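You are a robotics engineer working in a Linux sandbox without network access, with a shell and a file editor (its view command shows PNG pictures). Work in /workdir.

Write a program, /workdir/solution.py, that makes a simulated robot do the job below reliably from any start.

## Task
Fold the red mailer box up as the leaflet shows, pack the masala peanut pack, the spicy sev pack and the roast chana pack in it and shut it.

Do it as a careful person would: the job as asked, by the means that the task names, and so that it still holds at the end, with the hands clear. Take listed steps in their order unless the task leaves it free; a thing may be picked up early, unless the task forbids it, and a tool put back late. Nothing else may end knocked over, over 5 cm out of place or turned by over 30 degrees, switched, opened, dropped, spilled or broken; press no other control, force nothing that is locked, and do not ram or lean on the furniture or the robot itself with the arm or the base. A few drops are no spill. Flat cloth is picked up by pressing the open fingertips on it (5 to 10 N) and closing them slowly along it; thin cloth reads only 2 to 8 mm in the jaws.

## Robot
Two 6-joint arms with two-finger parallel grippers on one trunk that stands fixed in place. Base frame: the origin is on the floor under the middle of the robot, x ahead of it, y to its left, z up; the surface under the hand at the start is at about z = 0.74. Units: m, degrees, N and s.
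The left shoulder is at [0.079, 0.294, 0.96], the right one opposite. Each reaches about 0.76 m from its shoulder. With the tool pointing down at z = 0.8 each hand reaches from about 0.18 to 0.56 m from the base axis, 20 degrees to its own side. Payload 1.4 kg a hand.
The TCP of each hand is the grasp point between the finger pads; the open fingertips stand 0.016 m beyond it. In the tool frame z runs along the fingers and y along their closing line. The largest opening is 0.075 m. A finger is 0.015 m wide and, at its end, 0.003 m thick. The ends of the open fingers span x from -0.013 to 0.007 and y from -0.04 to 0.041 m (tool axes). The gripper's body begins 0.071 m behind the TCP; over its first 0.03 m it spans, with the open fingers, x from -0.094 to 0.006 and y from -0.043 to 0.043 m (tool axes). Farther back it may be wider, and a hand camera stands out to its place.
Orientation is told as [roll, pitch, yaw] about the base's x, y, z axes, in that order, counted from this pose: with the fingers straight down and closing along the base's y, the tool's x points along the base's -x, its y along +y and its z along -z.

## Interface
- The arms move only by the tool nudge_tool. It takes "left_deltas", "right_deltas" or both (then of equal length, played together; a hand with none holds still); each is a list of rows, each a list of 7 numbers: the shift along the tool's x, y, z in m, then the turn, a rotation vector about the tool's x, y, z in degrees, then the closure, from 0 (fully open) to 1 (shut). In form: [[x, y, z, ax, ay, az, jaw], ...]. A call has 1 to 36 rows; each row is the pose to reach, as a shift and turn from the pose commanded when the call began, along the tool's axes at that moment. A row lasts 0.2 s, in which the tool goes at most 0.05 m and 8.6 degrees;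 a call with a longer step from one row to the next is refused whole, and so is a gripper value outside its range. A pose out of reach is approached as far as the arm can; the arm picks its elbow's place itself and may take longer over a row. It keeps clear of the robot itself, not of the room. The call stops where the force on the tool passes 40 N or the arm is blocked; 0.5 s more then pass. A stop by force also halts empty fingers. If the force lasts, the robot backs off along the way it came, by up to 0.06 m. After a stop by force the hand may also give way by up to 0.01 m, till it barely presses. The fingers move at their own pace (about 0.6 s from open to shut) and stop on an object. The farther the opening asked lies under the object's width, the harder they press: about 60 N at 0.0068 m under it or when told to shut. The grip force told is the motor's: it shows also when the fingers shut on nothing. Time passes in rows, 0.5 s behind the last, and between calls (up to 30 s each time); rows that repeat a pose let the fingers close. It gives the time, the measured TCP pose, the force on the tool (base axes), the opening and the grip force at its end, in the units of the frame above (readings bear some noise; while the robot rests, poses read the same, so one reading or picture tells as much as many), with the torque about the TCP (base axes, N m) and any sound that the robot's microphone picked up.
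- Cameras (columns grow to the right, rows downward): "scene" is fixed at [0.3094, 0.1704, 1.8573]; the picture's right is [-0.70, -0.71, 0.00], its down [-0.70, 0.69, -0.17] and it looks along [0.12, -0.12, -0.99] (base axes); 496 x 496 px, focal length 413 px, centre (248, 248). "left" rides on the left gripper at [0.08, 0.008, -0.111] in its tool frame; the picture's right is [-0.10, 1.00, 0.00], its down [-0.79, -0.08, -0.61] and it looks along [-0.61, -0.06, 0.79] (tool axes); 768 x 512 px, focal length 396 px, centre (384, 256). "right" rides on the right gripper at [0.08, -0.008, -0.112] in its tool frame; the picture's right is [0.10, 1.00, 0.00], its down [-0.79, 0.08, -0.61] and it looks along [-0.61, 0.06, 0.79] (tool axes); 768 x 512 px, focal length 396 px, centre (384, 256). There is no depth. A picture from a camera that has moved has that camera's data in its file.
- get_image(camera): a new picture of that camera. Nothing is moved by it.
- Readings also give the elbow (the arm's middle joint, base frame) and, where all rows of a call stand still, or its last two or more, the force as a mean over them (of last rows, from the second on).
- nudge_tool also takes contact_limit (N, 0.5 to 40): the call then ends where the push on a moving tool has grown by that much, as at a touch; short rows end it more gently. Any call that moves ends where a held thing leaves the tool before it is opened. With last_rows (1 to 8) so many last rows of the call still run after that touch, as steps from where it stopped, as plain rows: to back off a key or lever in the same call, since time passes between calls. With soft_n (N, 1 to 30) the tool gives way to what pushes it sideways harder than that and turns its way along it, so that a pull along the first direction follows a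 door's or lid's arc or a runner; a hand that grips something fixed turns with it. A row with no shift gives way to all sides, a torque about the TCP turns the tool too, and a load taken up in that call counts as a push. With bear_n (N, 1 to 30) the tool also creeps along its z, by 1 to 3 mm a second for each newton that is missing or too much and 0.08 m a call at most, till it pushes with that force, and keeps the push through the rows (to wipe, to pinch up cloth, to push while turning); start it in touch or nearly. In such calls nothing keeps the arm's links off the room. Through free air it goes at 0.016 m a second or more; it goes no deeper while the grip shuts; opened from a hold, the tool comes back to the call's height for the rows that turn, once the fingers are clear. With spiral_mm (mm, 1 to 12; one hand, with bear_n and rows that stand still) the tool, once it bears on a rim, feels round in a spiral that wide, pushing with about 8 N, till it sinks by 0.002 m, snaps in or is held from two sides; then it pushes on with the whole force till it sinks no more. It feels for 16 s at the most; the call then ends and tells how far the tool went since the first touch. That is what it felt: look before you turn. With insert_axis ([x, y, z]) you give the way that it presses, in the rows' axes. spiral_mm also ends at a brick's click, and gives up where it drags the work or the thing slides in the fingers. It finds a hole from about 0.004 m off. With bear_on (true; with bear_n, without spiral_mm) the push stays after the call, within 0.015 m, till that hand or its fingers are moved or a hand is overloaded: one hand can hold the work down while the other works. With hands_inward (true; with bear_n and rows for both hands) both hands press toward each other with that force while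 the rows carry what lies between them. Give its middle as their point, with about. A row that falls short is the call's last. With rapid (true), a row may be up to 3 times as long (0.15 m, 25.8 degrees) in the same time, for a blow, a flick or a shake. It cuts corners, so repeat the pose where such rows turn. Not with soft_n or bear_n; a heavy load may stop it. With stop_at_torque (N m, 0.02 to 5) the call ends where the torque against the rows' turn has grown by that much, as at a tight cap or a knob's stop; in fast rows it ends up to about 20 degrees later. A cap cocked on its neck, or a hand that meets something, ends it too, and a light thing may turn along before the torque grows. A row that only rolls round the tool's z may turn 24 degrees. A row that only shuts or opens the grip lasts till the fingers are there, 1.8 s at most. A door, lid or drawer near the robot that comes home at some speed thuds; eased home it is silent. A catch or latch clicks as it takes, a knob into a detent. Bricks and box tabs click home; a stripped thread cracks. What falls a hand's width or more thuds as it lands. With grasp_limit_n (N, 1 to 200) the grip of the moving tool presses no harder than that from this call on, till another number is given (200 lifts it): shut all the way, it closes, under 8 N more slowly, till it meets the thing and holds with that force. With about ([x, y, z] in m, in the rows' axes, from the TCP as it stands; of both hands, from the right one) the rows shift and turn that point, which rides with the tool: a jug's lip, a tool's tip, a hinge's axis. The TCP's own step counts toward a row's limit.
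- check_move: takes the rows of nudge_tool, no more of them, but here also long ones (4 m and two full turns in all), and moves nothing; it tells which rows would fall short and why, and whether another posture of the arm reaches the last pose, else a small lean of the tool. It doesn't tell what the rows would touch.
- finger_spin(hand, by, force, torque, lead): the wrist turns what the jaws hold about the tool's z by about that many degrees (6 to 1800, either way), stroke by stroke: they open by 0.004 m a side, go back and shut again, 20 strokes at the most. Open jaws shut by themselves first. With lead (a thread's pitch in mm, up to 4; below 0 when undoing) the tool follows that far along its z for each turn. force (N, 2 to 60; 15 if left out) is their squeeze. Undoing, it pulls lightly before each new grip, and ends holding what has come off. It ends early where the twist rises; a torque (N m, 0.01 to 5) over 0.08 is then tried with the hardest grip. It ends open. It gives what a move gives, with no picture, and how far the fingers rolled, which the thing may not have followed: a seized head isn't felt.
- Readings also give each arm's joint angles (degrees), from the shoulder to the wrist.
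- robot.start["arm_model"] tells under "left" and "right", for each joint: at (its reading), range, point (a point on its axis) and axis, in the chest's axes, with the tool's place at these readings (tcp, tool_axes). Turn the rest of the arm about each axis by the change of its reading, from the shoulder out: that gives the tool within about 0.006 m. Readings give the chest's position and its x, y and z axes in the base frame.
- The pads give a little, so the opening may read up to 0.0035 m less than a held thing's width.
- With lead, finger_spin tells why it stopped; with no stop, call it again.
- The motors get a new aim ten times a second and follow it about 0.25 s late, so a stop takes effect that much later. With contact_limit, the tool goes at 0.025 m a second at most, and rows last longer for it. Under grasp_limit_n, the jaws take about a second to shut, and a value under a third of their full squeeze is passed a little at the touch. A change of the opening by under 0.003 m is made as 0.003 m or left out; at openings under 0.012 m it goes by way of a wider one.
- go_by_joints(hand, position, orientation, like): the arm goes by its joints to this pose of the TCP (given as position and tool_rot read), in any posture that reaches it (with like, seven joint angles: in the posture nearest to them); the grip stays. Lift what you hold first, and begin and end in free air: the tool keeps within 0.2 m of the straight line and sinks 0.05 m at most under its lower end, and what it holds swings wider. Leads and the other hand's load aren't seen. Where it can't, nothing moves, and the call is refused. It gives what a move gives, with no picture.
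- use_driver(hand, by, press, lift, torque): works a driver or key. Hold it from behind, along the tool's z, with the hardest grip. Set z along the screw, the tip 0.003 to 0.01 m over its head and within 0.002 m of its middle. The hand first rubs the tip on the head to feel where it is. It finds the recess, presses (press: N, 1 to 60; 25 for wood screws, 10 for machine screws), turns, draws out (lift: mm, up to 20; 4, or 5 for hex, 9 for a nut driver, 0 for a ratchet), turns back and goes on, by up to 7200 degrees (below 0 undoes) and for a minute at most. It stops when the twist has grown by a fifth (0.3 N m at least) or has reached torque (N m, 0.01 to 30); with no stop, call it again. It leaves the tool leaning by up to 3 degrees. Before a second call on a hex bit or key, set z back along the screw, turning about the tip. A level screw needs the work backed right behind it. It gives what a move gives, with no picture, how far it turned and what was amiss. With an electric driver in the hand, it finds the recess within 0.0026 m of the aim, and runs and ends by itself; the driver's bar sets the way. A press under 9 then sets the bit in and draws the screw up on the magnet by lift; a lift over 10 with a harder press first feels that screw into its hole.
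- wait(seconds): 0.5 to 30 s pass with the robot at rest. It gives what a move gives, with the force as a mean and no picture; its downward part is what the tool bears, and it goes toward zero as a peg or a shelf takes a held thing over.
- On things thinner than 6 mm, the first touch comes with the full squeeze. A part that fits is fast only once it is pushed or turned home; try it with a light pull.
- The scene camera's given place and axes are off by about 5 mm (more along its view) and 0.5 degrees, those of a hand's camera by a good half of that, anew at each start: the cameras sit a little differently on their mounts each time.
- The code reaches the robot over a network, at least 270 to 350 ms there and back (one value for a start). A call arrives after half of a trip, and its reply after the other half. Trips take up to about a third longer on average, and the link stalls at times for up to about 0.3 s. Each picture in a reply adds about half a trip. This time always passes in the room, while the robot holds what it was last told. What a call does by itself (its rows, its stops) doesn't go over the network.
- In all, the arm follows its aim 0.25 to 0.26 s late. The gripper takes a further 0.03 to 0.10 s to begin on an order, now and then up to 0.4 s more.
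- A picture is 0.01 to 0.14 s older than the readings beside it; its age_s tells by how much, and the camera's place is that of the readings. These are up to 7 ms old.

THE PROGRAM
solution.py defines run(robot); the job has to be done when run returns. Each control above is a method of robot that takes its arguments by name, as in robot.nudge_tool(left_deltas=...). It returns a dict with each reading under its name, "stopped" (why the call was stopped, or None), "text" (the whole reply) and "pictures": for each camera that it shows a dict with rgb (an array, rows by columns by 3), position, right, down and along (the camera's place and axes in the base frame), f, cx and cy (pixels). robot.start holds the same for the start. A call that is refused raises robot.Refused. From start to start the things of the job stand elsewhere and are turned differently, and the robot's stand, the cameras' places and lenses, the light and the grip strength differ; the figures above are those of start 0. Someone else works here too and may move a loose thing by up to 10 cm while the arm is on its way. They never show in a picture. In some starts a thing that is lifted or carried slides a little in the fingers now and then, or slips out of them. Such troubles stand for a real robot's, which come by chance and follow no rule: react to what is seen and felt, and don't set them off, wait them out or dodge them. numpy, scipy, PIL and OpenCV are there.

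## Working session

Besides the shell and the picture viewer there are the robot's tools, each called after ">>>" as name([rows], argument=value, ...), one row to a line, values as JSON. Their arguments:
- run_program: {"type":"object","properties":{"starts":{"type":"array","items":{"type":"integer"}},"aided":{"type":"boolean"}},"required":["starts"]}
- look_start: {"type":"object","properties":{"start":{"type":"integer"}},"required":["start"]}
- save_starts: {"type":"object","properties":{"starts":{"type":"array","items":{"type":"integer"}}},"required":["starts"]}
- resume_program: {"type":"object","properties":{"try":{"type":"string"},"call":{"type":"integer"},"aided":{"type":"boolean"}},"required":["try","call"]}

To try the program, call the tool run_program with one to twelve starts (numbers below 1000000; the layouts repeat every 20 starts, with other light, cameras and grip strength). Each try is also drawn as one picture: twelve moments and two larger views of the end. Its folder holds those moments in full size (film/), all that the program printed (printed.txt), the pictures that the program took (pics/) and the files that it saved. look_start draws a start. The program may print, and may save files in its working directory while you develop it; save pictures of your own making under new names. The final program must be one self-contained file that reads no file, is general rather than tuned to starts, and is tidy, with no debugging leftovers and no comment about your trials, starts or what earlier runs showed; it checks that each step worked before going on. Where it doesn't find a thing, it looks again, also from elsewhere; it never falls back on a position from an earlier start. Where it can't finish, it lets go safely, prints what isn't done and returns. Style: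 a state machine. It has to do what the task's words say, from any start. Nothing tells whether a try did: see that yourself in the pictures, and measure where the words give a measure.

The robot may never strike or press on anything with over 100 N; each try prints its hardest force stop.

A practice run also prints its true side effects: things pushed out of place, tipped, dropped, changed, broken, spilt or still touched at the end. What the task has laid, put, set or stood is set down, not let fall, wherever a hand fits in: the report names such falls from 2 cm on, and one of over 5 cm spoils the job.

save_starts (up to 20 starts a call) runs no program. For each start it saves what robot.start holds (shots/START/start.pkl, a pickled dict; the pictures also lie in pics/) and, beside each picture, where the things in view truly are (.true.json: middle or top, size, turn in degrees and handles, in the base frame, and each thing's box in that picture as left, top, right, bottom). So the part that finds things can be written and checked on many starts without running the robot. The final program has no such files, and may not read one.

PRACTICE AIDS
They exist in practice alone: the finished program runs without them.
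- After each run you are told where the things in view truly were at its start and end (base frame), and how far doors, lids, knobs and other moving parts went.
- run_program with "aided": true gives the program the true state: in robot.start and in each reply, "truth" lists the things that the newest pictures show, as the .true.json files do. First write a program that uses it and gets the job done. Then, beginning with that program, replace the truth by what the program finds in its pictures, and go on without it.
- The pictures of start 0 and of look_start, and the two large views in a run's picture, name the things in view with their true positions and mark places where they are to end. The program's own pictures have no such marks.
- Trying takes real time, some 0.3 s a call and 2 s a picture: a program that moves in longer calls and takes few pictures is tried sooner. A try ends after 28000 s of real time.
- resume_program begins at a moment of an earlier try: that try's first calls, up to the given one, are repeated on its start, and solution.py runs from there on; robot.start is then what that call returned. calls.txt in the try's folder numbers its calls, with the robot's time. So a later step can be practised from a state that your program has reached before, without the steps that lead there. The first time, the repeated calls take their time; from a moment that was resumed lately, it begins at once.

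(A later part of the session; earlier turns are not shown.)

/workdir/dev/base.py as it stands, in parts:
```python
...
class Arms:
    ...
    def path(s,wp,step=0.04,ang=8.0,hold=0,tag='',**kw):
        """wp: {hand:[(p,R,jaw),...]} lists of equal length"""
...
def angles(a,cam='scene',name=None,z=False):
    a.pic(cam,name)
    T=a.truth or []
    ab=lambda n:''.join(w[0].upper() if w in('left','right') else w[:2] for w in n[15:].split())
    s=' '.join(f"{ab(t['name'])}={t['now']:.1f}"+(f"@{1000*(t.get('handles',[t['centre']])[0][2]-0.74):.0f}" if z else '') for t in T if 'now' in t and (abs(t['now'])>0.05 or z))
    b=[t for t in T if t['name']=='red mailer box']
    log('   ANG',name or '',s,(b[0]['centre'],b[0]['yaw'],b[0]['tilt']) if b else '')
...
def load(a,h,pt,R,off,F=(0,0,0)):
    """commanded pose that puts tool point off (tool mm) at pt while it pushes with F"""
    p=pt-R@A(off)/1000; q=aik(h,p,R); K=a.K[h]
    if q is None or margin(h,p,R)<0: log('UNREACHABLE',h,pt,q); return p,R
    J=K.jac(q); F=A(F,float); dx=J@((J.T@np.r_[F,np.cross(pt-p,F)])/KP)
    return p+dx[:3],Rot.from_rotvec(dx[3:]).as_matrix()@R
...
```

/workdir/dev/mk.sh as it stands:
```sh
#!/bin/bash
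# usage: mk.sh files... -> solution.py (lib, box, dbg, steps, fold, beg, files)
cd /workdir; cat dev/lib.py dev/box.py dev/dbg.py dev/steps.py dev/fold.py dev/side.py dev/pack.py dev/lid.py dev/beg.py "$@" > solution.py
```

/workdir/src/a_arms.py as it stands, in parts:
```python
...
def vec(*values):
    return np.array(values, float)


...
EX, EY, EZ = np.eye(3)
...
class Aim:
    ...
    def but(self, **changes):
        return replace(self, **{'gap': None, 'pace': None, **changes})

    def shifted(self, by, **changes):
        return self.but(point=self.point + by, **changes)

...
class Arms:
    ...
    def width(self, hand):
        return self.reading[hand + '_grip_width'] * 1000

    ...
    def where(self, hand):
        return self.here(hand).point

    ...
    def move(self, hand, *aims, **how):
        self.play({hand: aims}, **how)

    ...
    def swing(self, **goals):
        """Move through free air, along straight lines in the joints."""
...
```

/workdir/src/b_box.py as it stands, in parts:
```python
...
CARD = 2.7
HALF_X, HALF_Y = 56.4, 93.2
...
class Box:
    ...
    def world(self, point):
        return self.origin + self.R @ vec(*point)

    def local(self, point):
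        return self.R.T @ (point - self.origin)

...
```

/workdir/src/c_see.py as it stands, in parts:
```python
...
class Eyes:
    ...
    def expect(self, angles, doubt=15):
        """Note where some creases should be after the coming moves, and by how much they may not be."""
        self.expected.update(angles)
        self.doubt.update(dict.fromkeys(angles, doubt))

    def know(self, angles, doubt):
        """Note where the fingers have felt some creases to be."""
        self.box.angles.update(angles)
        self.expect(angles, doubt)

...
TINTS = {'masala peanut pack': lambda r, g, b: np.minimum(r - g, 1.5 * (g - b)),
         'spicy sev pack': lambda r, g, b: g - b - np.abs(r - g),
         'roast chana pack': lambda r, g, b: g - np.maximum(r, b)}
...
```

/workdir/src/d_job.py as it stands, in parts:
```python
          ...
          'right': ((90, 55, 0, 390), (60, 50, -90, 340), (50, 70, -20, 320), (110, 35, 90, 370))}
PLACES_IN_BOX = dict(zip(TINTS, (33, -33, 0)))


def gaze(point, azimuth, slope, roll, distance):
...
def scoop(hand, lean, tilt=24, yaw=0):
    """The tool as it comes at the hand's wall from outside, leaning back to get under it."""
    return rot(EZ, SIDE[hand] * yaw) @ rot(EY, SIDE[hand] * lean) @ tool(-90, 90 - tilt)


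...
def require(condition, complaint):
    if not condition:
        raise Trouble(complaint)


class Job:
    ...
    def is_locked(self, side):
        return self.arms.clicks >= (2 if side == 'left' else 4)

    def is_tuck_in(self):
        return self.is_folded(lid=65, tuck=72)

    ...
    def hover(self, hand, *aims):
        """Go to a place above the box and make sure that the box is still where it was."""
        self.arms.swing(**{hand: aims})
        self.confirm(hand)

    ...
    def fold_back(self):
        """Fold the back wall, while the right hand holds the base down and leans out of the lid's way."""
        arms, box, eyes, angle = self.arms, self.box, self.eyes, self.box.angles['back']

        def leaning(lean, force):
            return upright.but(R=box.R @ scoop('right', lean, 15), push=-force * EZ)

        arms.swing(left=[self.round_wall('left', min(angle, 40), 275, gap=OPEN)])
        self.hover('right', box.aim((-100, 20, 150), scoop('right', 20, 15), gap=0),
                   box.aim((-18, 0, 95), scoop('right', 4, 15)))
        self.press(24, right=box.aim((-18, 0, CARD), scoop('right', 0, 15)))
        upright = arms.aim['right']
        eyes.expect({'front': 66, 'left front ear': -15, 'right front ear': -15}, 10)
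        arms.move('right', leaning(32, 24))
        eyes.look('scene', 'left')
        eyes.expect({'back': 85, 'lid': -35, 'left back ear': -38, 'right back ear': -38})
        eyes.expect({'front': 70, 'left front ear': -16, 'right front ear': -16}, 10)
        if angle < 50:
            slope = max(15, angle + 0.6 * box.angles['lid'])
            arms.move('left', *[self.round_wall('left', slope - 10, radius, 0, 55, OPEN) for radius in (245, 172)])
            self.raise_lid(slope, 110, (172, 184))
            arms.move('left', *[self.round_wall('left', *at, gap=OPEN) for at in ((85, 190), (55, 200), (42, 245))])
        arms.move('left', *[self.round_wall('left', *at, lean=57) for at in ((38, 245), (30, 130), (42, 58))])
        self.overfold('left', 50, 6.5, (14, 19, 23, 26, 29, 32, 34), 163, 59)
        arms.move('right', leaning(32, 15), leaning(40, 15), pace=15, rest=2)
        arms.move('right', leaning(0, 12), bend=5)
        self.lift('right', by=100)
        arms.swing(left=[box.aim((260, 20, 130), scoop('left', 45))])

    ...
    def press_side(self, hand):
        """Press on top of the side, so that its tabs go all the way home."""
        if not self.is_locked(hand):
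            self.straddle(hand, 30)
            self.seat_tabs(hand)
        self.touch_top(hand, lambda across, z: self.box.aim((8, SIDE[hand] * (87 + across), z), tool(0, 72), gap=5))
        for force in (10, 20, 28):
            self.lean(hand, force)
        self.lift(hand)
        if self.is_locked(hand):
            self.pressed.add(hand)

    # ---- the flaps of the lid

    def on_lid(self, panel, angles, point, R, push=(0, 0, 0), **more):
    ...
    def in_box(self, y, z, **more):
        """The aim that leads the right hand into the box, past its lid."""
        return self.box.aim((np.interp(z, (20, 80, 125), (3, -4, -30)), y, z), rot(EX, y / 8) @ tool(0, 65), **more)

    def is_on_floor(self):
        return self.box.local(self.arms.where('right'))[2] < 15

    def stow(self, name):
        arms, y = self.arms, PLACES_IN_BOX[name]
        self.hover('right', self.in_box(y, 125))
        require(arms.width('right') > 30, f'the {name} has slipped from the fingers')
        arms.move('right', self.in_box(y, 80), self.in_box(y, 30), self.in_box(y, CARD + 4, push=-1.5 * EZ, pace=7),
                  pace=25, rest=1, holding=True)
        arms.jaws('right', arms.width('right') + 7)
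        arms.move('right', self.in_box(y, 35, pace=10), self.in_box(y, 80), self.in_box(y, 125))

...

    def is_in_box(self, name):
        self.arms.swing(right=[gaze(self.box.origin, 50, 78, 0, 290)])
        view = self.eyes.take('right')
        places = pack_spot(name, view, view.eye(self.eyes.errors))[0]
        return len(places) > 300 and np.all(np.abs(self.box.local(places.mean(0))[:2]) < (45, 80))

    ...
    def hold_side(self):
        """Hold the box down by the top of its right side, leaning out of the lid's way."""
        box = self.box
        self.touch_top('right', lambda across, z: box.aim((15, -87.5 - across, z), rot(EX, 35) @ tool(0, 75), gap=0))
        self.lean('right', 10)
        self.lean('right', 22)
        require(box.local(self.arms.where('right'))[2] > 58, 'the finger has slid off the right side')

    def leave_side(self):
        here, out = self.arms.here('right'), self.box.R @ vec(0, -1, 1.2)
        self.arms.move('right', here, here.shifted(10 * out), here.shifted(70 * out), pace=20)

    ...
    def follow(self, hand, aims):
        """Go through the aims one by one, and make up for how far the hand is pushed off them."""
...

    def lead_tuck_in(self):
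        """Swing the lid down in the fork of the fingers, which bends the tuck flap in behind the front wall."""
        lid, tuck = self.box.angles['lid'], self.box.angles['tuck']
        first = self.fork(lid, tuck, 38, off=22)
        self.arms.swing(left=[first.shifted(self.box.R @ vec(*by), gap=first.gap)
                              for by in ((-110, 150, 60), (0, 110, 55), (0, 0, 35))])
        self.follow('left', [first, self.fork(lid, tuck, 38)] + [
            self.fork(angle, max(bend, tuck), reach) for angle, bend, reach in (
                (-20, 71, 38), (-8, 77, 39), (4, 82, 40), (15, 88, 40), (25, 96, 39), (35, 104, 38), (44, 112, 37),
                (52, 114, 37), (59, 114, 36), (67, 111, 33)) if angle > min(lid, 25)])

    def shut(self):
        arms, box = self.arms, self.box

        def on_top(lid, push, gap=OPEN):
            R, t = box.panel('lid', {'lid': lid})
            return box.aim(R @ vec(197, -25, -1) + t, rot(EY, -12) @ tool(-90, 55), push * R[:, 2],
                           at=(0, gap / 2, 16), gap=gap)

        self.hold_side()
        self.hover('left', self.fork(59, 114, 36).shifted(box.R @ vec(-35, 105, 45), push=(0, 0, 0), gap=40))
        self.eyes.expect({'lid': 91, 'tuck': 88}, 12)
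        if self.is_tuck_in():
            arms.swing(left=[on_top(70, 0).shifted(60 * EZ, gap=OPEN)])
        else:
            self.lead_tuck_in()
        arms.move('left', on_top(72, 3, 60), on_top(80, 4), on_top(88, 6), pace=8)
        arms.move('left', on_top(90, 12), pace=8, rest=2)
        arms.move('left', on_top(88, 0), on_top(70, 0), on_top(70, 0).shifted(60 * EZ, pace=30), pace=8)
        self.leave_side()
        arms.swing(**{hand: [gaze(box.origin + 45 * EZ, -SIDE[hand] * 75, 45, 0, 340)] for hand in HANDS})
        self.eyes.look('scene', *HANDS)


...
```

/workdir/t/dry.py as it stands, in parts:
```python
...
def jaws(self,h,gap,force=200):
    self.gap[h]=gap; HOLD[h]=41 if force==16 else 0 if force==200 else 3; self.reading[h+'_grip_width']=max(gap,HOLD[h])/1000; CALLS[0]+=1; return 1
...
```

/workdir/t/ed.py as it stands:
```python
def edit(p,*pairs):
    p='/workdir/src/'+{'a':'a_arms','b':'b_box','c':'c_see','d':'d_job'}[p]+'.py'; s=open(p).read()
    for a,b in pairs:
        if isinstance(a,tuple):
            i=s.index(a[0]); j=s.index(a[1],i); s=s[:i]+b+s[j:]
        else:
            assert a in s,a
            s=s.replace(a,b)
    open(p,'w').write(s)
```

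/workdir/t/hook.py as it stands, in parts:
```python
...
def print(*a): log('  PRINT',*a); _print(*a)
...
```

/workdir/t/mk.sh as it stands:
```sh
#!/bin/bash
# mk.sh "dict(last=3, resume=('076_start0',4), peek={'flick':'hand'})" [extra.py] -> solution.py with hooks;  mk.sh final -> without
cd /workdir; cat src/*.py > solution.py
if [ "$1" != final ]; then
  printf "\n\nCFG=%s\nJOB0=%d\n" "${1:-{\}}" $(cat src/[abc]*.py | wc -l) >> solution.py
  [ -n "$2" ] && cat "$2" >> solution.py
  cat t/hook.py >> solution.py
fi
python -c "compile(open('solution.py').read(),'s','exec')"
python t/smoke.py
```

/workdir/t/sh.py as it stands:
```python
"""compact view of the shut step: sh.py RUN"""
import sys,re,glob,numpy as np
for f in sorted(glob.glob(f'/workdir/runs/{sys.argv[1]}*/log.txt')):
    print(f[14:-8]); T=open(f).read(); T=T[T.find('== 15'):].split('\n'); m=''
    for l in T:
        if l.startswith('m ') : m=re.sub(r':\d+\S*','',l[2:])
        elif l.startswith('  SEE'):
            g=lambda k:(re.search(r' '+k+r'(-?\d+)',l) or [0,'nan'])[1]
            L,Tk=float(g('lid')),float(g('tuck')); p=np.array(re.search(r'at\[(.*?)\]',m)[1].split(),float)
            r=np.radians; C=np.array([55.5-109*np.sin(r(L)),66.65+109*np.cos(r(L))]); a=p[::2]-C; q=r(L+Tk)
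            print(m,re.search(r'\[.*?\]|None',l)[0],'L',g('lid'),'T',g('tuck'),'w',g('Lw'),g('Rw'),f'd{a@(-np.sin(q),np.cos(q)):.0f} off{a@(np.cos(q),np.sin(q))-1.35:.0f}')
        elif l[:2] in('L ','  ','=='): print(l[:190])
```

```bash
cd /workdir && python - <<'E'
import sys; sys.path.insert(0,'t')
from ed import edit
edit('d',("scoop('right', lean, 15), push=-force","scoop('right', lean, 22), push=-force"),
("scoop('right', 20, 15), gap=0),\n                   box.aim((-18, 0, 95), scoop('right', 4, 15)))","scoop('right', 20, 22), gap=0),\n                   box.aim((-18, 0, 95), scoop('right', 4, 22)))"),
("right=box.aim((-18, 0, CARD), scoop('right', 0, 15)))","right=box.aim((-18, 0, CARD), scoop('right', 0, 22)))"),
(("    def stow(self, name):","    def is_in_box("),'''    def reach_floor(self, y, **how):
        """Go down into the box, feeling for room to either side; return the place where the hand is down."""
        places = y + vec(0, 0, -7, 7, -14, 14, 0)
        self.arms.move('right', self.in_box(y, 80), pace=25, **how)
        for last, y in zip(places, places[1:]):
            self.arms.move('right', self.in_box(last, 33), self.in_box(y, 33),
                           self.in_box(y, CARD + 4, push=-1.5 * EZ, pace=7), pace=25, rest=1, **how)
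            if self.is_on_floor():
                break
        return y

    def leave_box(self, y):
        self.arms.move('right', self.in_box(y, 35, pace=10), self.in_box(y, 80), self.in_box(y, 125))

    def stow(self, name):
        arms = self.arms
        self.hover('right', self.in_box(PLACES_IN_BOX[name], 125))
        require(arms.width('right') > 30, f'the {name} has slipped from the fingers')
        y = self.reach_floor(PLACES_IN_BOX[name], holding=True)
        arms.jaws('right', arms.width('right') + 7)
        self.leave_box(y)

    def make_room(self):
        """Spread the two packs in the box apart with the backs of the fingers."""
        self.hover('right', self.in_box(0, 125, gap=0))
        y = self.reach_floor(0)
        if self.is_on_floor():
            self.arms.move('right', *[self.in_box(y * share, CARD + 4, gap=gap) for share, gap in (
                (1, 12), (0.7, 20), (0.4, 28), (0, 36), (0, 44), (0, 52), (0, 52), (0, 44))])
        self.leave_box(0)

'''),
(("    def lead_tuck_in(self):","    def shut(self):"),'''    def feel_front(self):
        """Touch the front wall with the fork; return how far beyond its aims the hand gets, across that wall."""
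        arms, box, fork = self.arms, self.box, self.fork(59, 114, 36)

        def aim(x, y, z, push=0):
            return fork.but(point=box.world((x, y, z)), push=box.R @ (push * EX), gap=fork.gap)

        self.hover('left', aim(-78, 80, 130))
        arms.move('left', aim(-75, -25, 100), aim(-75, -25, 56), pace=25)
        arms.move('left', aim(-HALF_X, -25, 56, 3), pace=5, rest=1)
        beyond = -HALF_X - CARD / 2 - box.local(arms.where('left'))[0]
        arms.move('left', aim(-75, -25, 56), aim(-75, -25, 100), aim(-78, 80, 130), pace=25)
        require(abs(beyond) < 15, 'the front wall is not where it is seen')
        return box.R @ EX * beyond

    def lead_tuck_in(self):
        """Swing the lid down in the fork of the fingers, which bends the tuck flap in behind the front wall."""
        beyond, lid, tuck = self.feel_front(), self.box.angles['lid'], self.box.angles['tuck']
        self.eyes.expect(SHUT, 12)
        aims = [self.fork(lid, tuck, 38, off=22), self.fork(lid, tuck, 38)]
        self.arms.swing(left=[aims[0].shifted(self.box.R @ vec(*by), gap=aims[0].gap)
                              for by in ((-110, 150, 60), (0, 110, 55), (0, 0, 35))])
        for angle, bend, reach in ((-20, 71, 38), (-8, 77, 39), (4, 82, 40), (15, 88, 40), (25, 96, 39), (35, 104, 38),
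                                   (44, 112, 37), (52, 114, 37), (59, 114, 36), (67, 111, 33)):
            if angle > min(lid, 25):
                aim = self.fork(angle, max(bend, tuck), reach)
                aims.append(aim.shifted(-beyond * np.interp(angle, (-10, 40), (0, 1)), gap=aim.gap))
        self.follow('left', aims)

'''),
("""        self.hold_side()
        self.hover('left', self.fork(59, 114, 36).shifted(box.R @ vec(-35, 105, 45), push=(0, 0, 0), gap=40))
        self.eyes.expect({'lid': 91, 'tuck': 88}, 12)
        if self.is_tuck_in():
""","""        self.hold_side()
        if self.is_tuck_in():
            self.eyes.expect(SHUT, 12)
"""),
("""        self.leave_side()
        arms.swing(""","""        self.leave_side()
        self.eyes.know(UPRIGHT, 0.4)
        arms.swing("""),
("""        if self.is_locked(hand):
            self.pressed.add(hand)
""","""        if self.is_locked(hand):
            self.pressed.add(hand)
        if self.is_locked('right'):
            self.eyes.know(UPRIGHT, 0.7)
"""),
("PLACES_IN_BOX = dict(zip(TINTS, (33, -33, 0)))\n","PLACES_IN_BOX = dict(zip(TINTS, (33, -33, 0)))\nUPRIGHT, SHUT = {'front': 89.6, 'back': 90.7}, {'lid': 91, 'tuck': 88}\n"))
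E
python t/dry.py 0 0 3;  ALL=1 SET="POSE0=(418,70,24); LID0=-36; MORE={'tuck':65,'left wing':88}; $(cat /tmp/set9.txt)" python t/dry.py 0 12 15 | grep -v follow; grep -h "SEE\|^L" runs/091_start*/log.txt | grep -o "back[0-9]*([0-9]*)" | tail -5; for s in 11 13 14 16 17 18 19 8; do python - <<E
import pickle
L=pickle.load(open('/workdir/runs/091_start$s/data.pkl','rb'))['looks']
l=[x for x in L if 'find_pack' in x['tag'] or 'confirm' in x['tag']][-6:]
print($s,[(x['truth'][0].get('front'),x['truth'][0].get('back')) for x in l][:4])
E
done
```

```text
calls, rows, pictures [88, 650, 41]
0 hover:108/touch_top:532/hold_side:744/shut:816 r.f19-wingR:10
0 shut:827 l.f42-wingL:0
calls, rows, pictures [72, 410, 27]
11 [(89.5, 89.8), (89.5, 89.8), (89.5, 89.8), (89.5, 89.8)]
13 [(89.6, 89.1), (89.6, 89.1), (89.6, 89.2), (90.6, 90.6)]
14 [(89.9, 89.5), (89.9, 89.5), (89.9, 89.5), (90.7, 90.7)]
16 [(90.8, 91.1), (90.8, 91.1), (90.8, 91.1), (90.8, 91.1)]
17 [(89.8, 89.5), (89.8, 89.5), (89.8, 89.5), (89.0, 91.0)]
18 [(89.8, 89.8), (89.8, 89.8), (89.8, 89.8), (89.2, 91.0)]
19 [(89.9, 89.4), (89.9, 89.4), (89.9, 89.4), (90.5, 90.5)]
8 [(89.7, 89.6), (89.7, 89.6), (90.4, 90.5), (90.4, 90.5)]
```

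```bash
cd /workdir && sed -i "s/{'front': 89.6, 'back': 90.7}/{'front': 90, 'back': 90.5}/" src/d_job.py && t/mk.sh "dict(tries=1,resume=('095_start14',15),peek={'follow':'scene','shut':'scene','feel_front':'scene'})" && echo ok
```

```text
Trouble while trying to shut the lid: the box is not to be made out
smoke ok
ok
```

>>> resume_program(try="095_start14", call=471, aided=true)

```text
start 14: the program ran to its end; ended at 1003 s after 65 calls; force stops 0; side effects: none; picture: runs/101_start14/film.png
truly, at the start (base frame, m): red mailer box middle [0.382, 0.169, 0.741], turned -104.0 degrees; masala peanut pack middle [0.342, -0.178, 0.757], turned -101.0 degrees; red mailer box inside top [0.386, 0.168, 0.743], turned -104.0 degrees; spicy sev pack middle [0.417, -0.188, 0.757], turned -98.0 degrees; roast chana pack middle [0.493, -0.198, 0.757], turned -95.0 degrees; red mailer box right front ear middle [0.269, 0.079, 0.741], turned to -0.0 degrees (shut 90.0, open 0.0); red mailer box right outer wall middle [0.352, 0.047, 0.741], turned to -0.0 degrees (shut 90.0, open 0.0); pack tray middle [0.417, -0.188, 0.747], turned -98.0 degrees; red mailer box right wall top middle [0.343, 0.012, 0.741], turned to 0.0 degrees (shut 90.0, open 0.0); red mailer box front wall middle [0.296, 0.191, 0.741], turned to 0.0 degrees (shut 90.0, open 0.0); red mailer box right inner wall middle [0.335, -0.022, 0.741], turned to 0.0 degrees (shut 90.0, open 0.0); red mailer box right back ear middle [0.439, 0.037, 0.741], turned to 0.0 degrees (shut 90.0, open 0.0); red mailer box back wall middle [0.469, 0.148, 0.741], turned to -0.0 degrees (shut 90.0, open 0.0); red mailer box left front ear middle [0.325, 0.302, 0.741], turned to -0.0 degrees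 (shut 90.0, open 0.0); red mailer box left outer wall middle [0.413, 0.292, 0.741], turned to -0.0 degrees (shut 90.0, open 0.0); red mailer box right lid wing middle [0.528, 0.024, 0.741], turned to 0.0 degrees (shut 90.0, open 0.0)
truly, at the end (base frame, m): red mailer box middle [0.424, 0.065, 0.741], turned -66.0 degrees; pack tray middle [0.417, -0.188, 0.747], turned -98.0 degrees; red mailer box right wall top middle [0.461, -0.018, 0.806], turned to 93.4 degrees (shut 90.0, open 0.0); red mailer box right outer wall middle [0.462, -0.021, 0.774], turned to 89.6 degrees (shut 90.0, open 0.0); red mailer box right lid wing middle [0.458, -0.008, 0.78], turned to 94.2 degrees (shut 90.0, open 0.0); red mailer box right inner wall middle [0.459, -0.014, 0.774], turned to 86.0 degrees (shut 90.0, open 0.0); red mailer box left wall top middle [0.387, 0.147, 0.807], turned to 82.8 degrees (shut 90.0, open 0.0); red mailer box left outer wall middle [0.386, 0.15, 0.774], turned to 89.6 degrees (shut 90.0, open 0.0); red mailer box front wall middle [0.372, 0.041, 0.774], turned to 89.3 degrees (shut 90.0, open 0.0); red mailer box tuck flap middle [0.375, 0.043, 0.773], turned to 88.4 degrees (shut 90.0, open 0.0); red mailer box left inner wall middle [0.389, 0.144, 0.775], turned to 96.5 degrees (shut 90.0, open 0.0); red mailer box left lid wing middle [0.391, 0.14, 0.78], turned to 89.9 degrees (shut 90.0, open 0.0); red mailer box lid middle [0.424, 0.065, 0.804], turned to 91.2 degrees (shut 90.0, open 0.0); red mailer box back wall middle [0.475, 0.087, 0.774], turned to 91.1 degrees (shut 90.0, open 0.0)
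truly, parts that move: red mailer box right front ear turns from 90 (shut) to 0 (open) degrees: -0 at the start, -0 to -0 on the way, -0 at the end; red mailer box right outer wall turns from 90 (shut) to 0 (open) degrees: -0 at the start, -0 to 90.1 on the way, 89.6 at the end; red mailer box right wall top turns from 90 (shut) to 0 (open) degrees: 0 at the start, 0 to 94.6 on the way, 93.4 at the end; red mailer box front wall turns from 90 (shut) to 0 (open) degrees: 0 at the start, 0 to 91.2 on the way, 89.3 at the end; red mailer box right inner wall turns from 90 (shut) to 0 (open) degrees: 0 at the start, 0 to 93.4 on the way, 86 at the end; red mailer box right back ear turns from 90 (shut) to 0 (open) degrees: 0 at the start, 0 to 89.6 on the way, 89.5 at the end; red mailer box back wall turns from 90 (shut) to 0 (open) degrees: -0 at the start, -0 to 91.2 on the way, 91.1 at the end; red mailer box left front ear turns from 90 (shut) to 0 (open) degrees: -0 at the start, -0 to -0 on the way, -0 at the end
The box is folded, packed and shut.
```

```bash
cd /workdir && python t/sh.py 101
```

```text
101_start14
== 15 shut the lid #471 t909 real1
L #474 confirm:104/hover:109 sr 0.94 [416  66  24] d[-6.6  2.6  1.4] Rw92(86)
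L #480 confirm:104/hover:109 sl 0.65 0.66 0.82 0.82 [414  65  26] d[-8.9  1.6  2.7] Rw92(86) Rt85(91) Ri95(89)
#481 feel_front l at[-75 -28  60] e[ 0 -3  4] w38 [423.  63.  23.   0.] L -36 T nan w nan 86 dnan offnan
#483 feel_front l at[-58 -23  58] e[-2  2  2] w38 [423.  63.  23.   0.] L -36 T nan w nan 86 dnan offnan
#485 feel_front l at[-78  79 130] e[ 0 -1  0] w38 [423.  63.  23.   0.] L -36 T nan w nan 86 dnan offnan
#488 follow l at[124 -26 204] e[ 0 -1  4] w52 [423.  63.  23.   0.] L -36 T 65 w 90 86 d41 off26
#490 follow l at[105 -24 184] e[ 0  1 -1] w52 [423.  63.  23.   0.] L -34 T 66 w 90 86 d29 off3
#492 follow l at[ 68 -25 194] e[-1  1  0] w52 [423.  63.  23.   0.] L -18 T 66 w 90 86 d32 off2
#494 follow l at[ 37 -26 192] e[-4  0  2] w52 [423.  63.  23.   0.] L -11 T 76 w 90 86 d43 off-1
#496 follow l at[ 16 -24 180] e[0 1 0] w52 [423.  63.  23.   0.] L -4 T 89 w 90 86 d47 off-1
#498 follow l at[ -8 -23 164] e[-2  3 -1] w49 [423.  63.  23.   0.] L 11 T 95 w 90 86 d44 off1
#500 follow l at[-22 -22 144] e[-2  5 -5] w46 [423.  63.  23.   0.] L 23 T 104 w 90 86 d42 off1
#502 follow l at[-22 -23 144] e[-4  6 -8] w46 [423.  63.  23.   0.] L 23 T 104 w 90 86 d42 off1
#504 follow l at[-19 -23 149] e[-2  7 -6] w46 [423.  63.  23.   0.] L 20 T 101 w 90 86 d42 off1
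#506 follow l at[-25 -26 131] e[ 2  5 -5] w43 [423.  63.  23.   0.] L 28 T 114 w 90 86 d43 off2
#508 follow l at[-22 -29 122] e[12  2  2] w41 [423.  63.  23.   0.] L 28 T 129 w 90 86 d48 off7
#510 follow l at[-22 -30 120] e[20 -1  6] w38 [423.  63.  23.   0.] L 28 T 129 w 90 86 d50 off6
#512 follow l at[-24 -30 119] e[26 -5  9] w38 [423.  63.  23.   0.] L 29 T 129 w 90 86 d50 off7
#514 follow l at[-41 -27 103] e[17 -3 10] w38 [423.  63.  23.   0.] L 46 T 121 w 90 88 d42 off7
#516 follow l at[-43 -26  92] e[16 -3 12] w38 [423.  63.  23.   0.] L 53 T 120 w 90 88 d41 off5
  ! 518 follow:773/lead_tuck_in:806 {'stopped': 'stopped in row 1 (left hand): the held thing left the tool; the commanded pose is now the measured one', 'stopped in row 1 (left hand)': 'the
#519 follow l at[-47 -25  77] e[15 -3 10] w38 [424.  64.  24.   0.] L 64 T 117 w 90 95 d37 off4
#521 shut l at[-21 -19  67] e[-4  6 -7] w75 [424.  65.  24.   0.] L 91 T 88 w 90 94 d-3 off-34
#523 shut l at[-22 -18  64] e[-5  7 -7] w75 [424.  65.  24.   0.] L 91 T 88 w 90 94 d0 off-33
#525 shut l at[-12 -22 150] e[-1  3 -7] w75 [424.  65.  24.   0.] L 91 T 88 w 90 94 d-86 off-41
L #532 shut:828 slr 0.83 0.87 0.82 0.84 0.89 [417  67  25] d[-7.3  1.9  1.4] lid89 tuck87~5 Rt85(93) Ri95(86)
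L #536 inspect:101 slr 0.80 [418  68  25] d[-6.   3.1  1.2] tuck87~4 Rt85(93) Ri95(86)
  PRINT The box is folded, packed and shut.
```

```bash
cd /workdir
for r in 096 097 098 099 100 101; do echo $r $(grep -h "hold_side\|hover.*touch_top" runs/${r}_start14/log.txt | grep -o "at\[[^]]*\]" | tr -d ' \n' | sed 's/at/ /g') $(grep -h "hold_side" runs/${r}_start14/log.txt | grep -o "at\[[^]]*\]"| tr '\n' ' ') $(grep SEE runs/${r}_start14/log.txt | grep -o "Rt[0-9]*" | head -12 | tr '\n' ' '); done; ls runs/101_start14/pics | grep right
```

```text
096 [13-89105] [15-8868] [15-9166] [13-9162] at[ 15 -88 68] at[ 15 -91 66] at[ 13 -91 62] Rt89 Rt90 Rt90 Rt90 Rt90 Rt90 Rt90 Rt91 Rt91 Rt91 Rt91 Rt91
097 [14-89106] [15-8768] [14-8966] [13-8963] at[ 15 -87 68] at[ 14 -89 66] at[ 13 -89 63] Rt92
098 [14-89106] [15-8868] [15-8966] [13-9062] at[ 15 -88 68] at[ 15 -89 66] at[ 13 -90 62] Rt93 Rt93 Rt93 Rt93 Rt93 Rt93 Rt94 Rt94 Rt94 Rt94 Rt95 Rt95
099 [13-90105] [15-8968] [15-9166] [13-9163] at[ 15 -89 68] at[ 15 -91 66] at[ 13 -91 63] Rt89 Rt89 Rt89 Rt89 Rt89 Rt89 Rt89 Rt90 Rt90 Rt90 Rt90 Rt90
100 [13-90105] [15-8968] [14-9166] [13-9263] at[ 15 -89 68] at[ 14 -91 66] at[ 13 -92 63] Rt87 Rt87 Rt87 Rt87 Rt88 Rt88 Rt88 Rt88 Rt88 Rt88 Rt88 Rt88
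101 [13-90105] [14-8868] [13-8966] [13-9163] at[ 14 -88 68] at[ 13 -89 66] at[ 13 -91 63] Rt92 Rt92 Rt93 Rt93 Rt93 Rt93 Rt93 Rt93 Rt94 Rt94 Rt94 Rt94
528_right.json
528_right.png
531_right.json
531_right.png
589_right.json
589_right.png
593_right.json
593_right.png
```

```bash
cd /workdir; wc -l src/*.py
```

```text
  308 src/a_arms.py
   80 src/b_box.py
  467 src/c_see.py
  885 src/d_job.py
 1740 total
```

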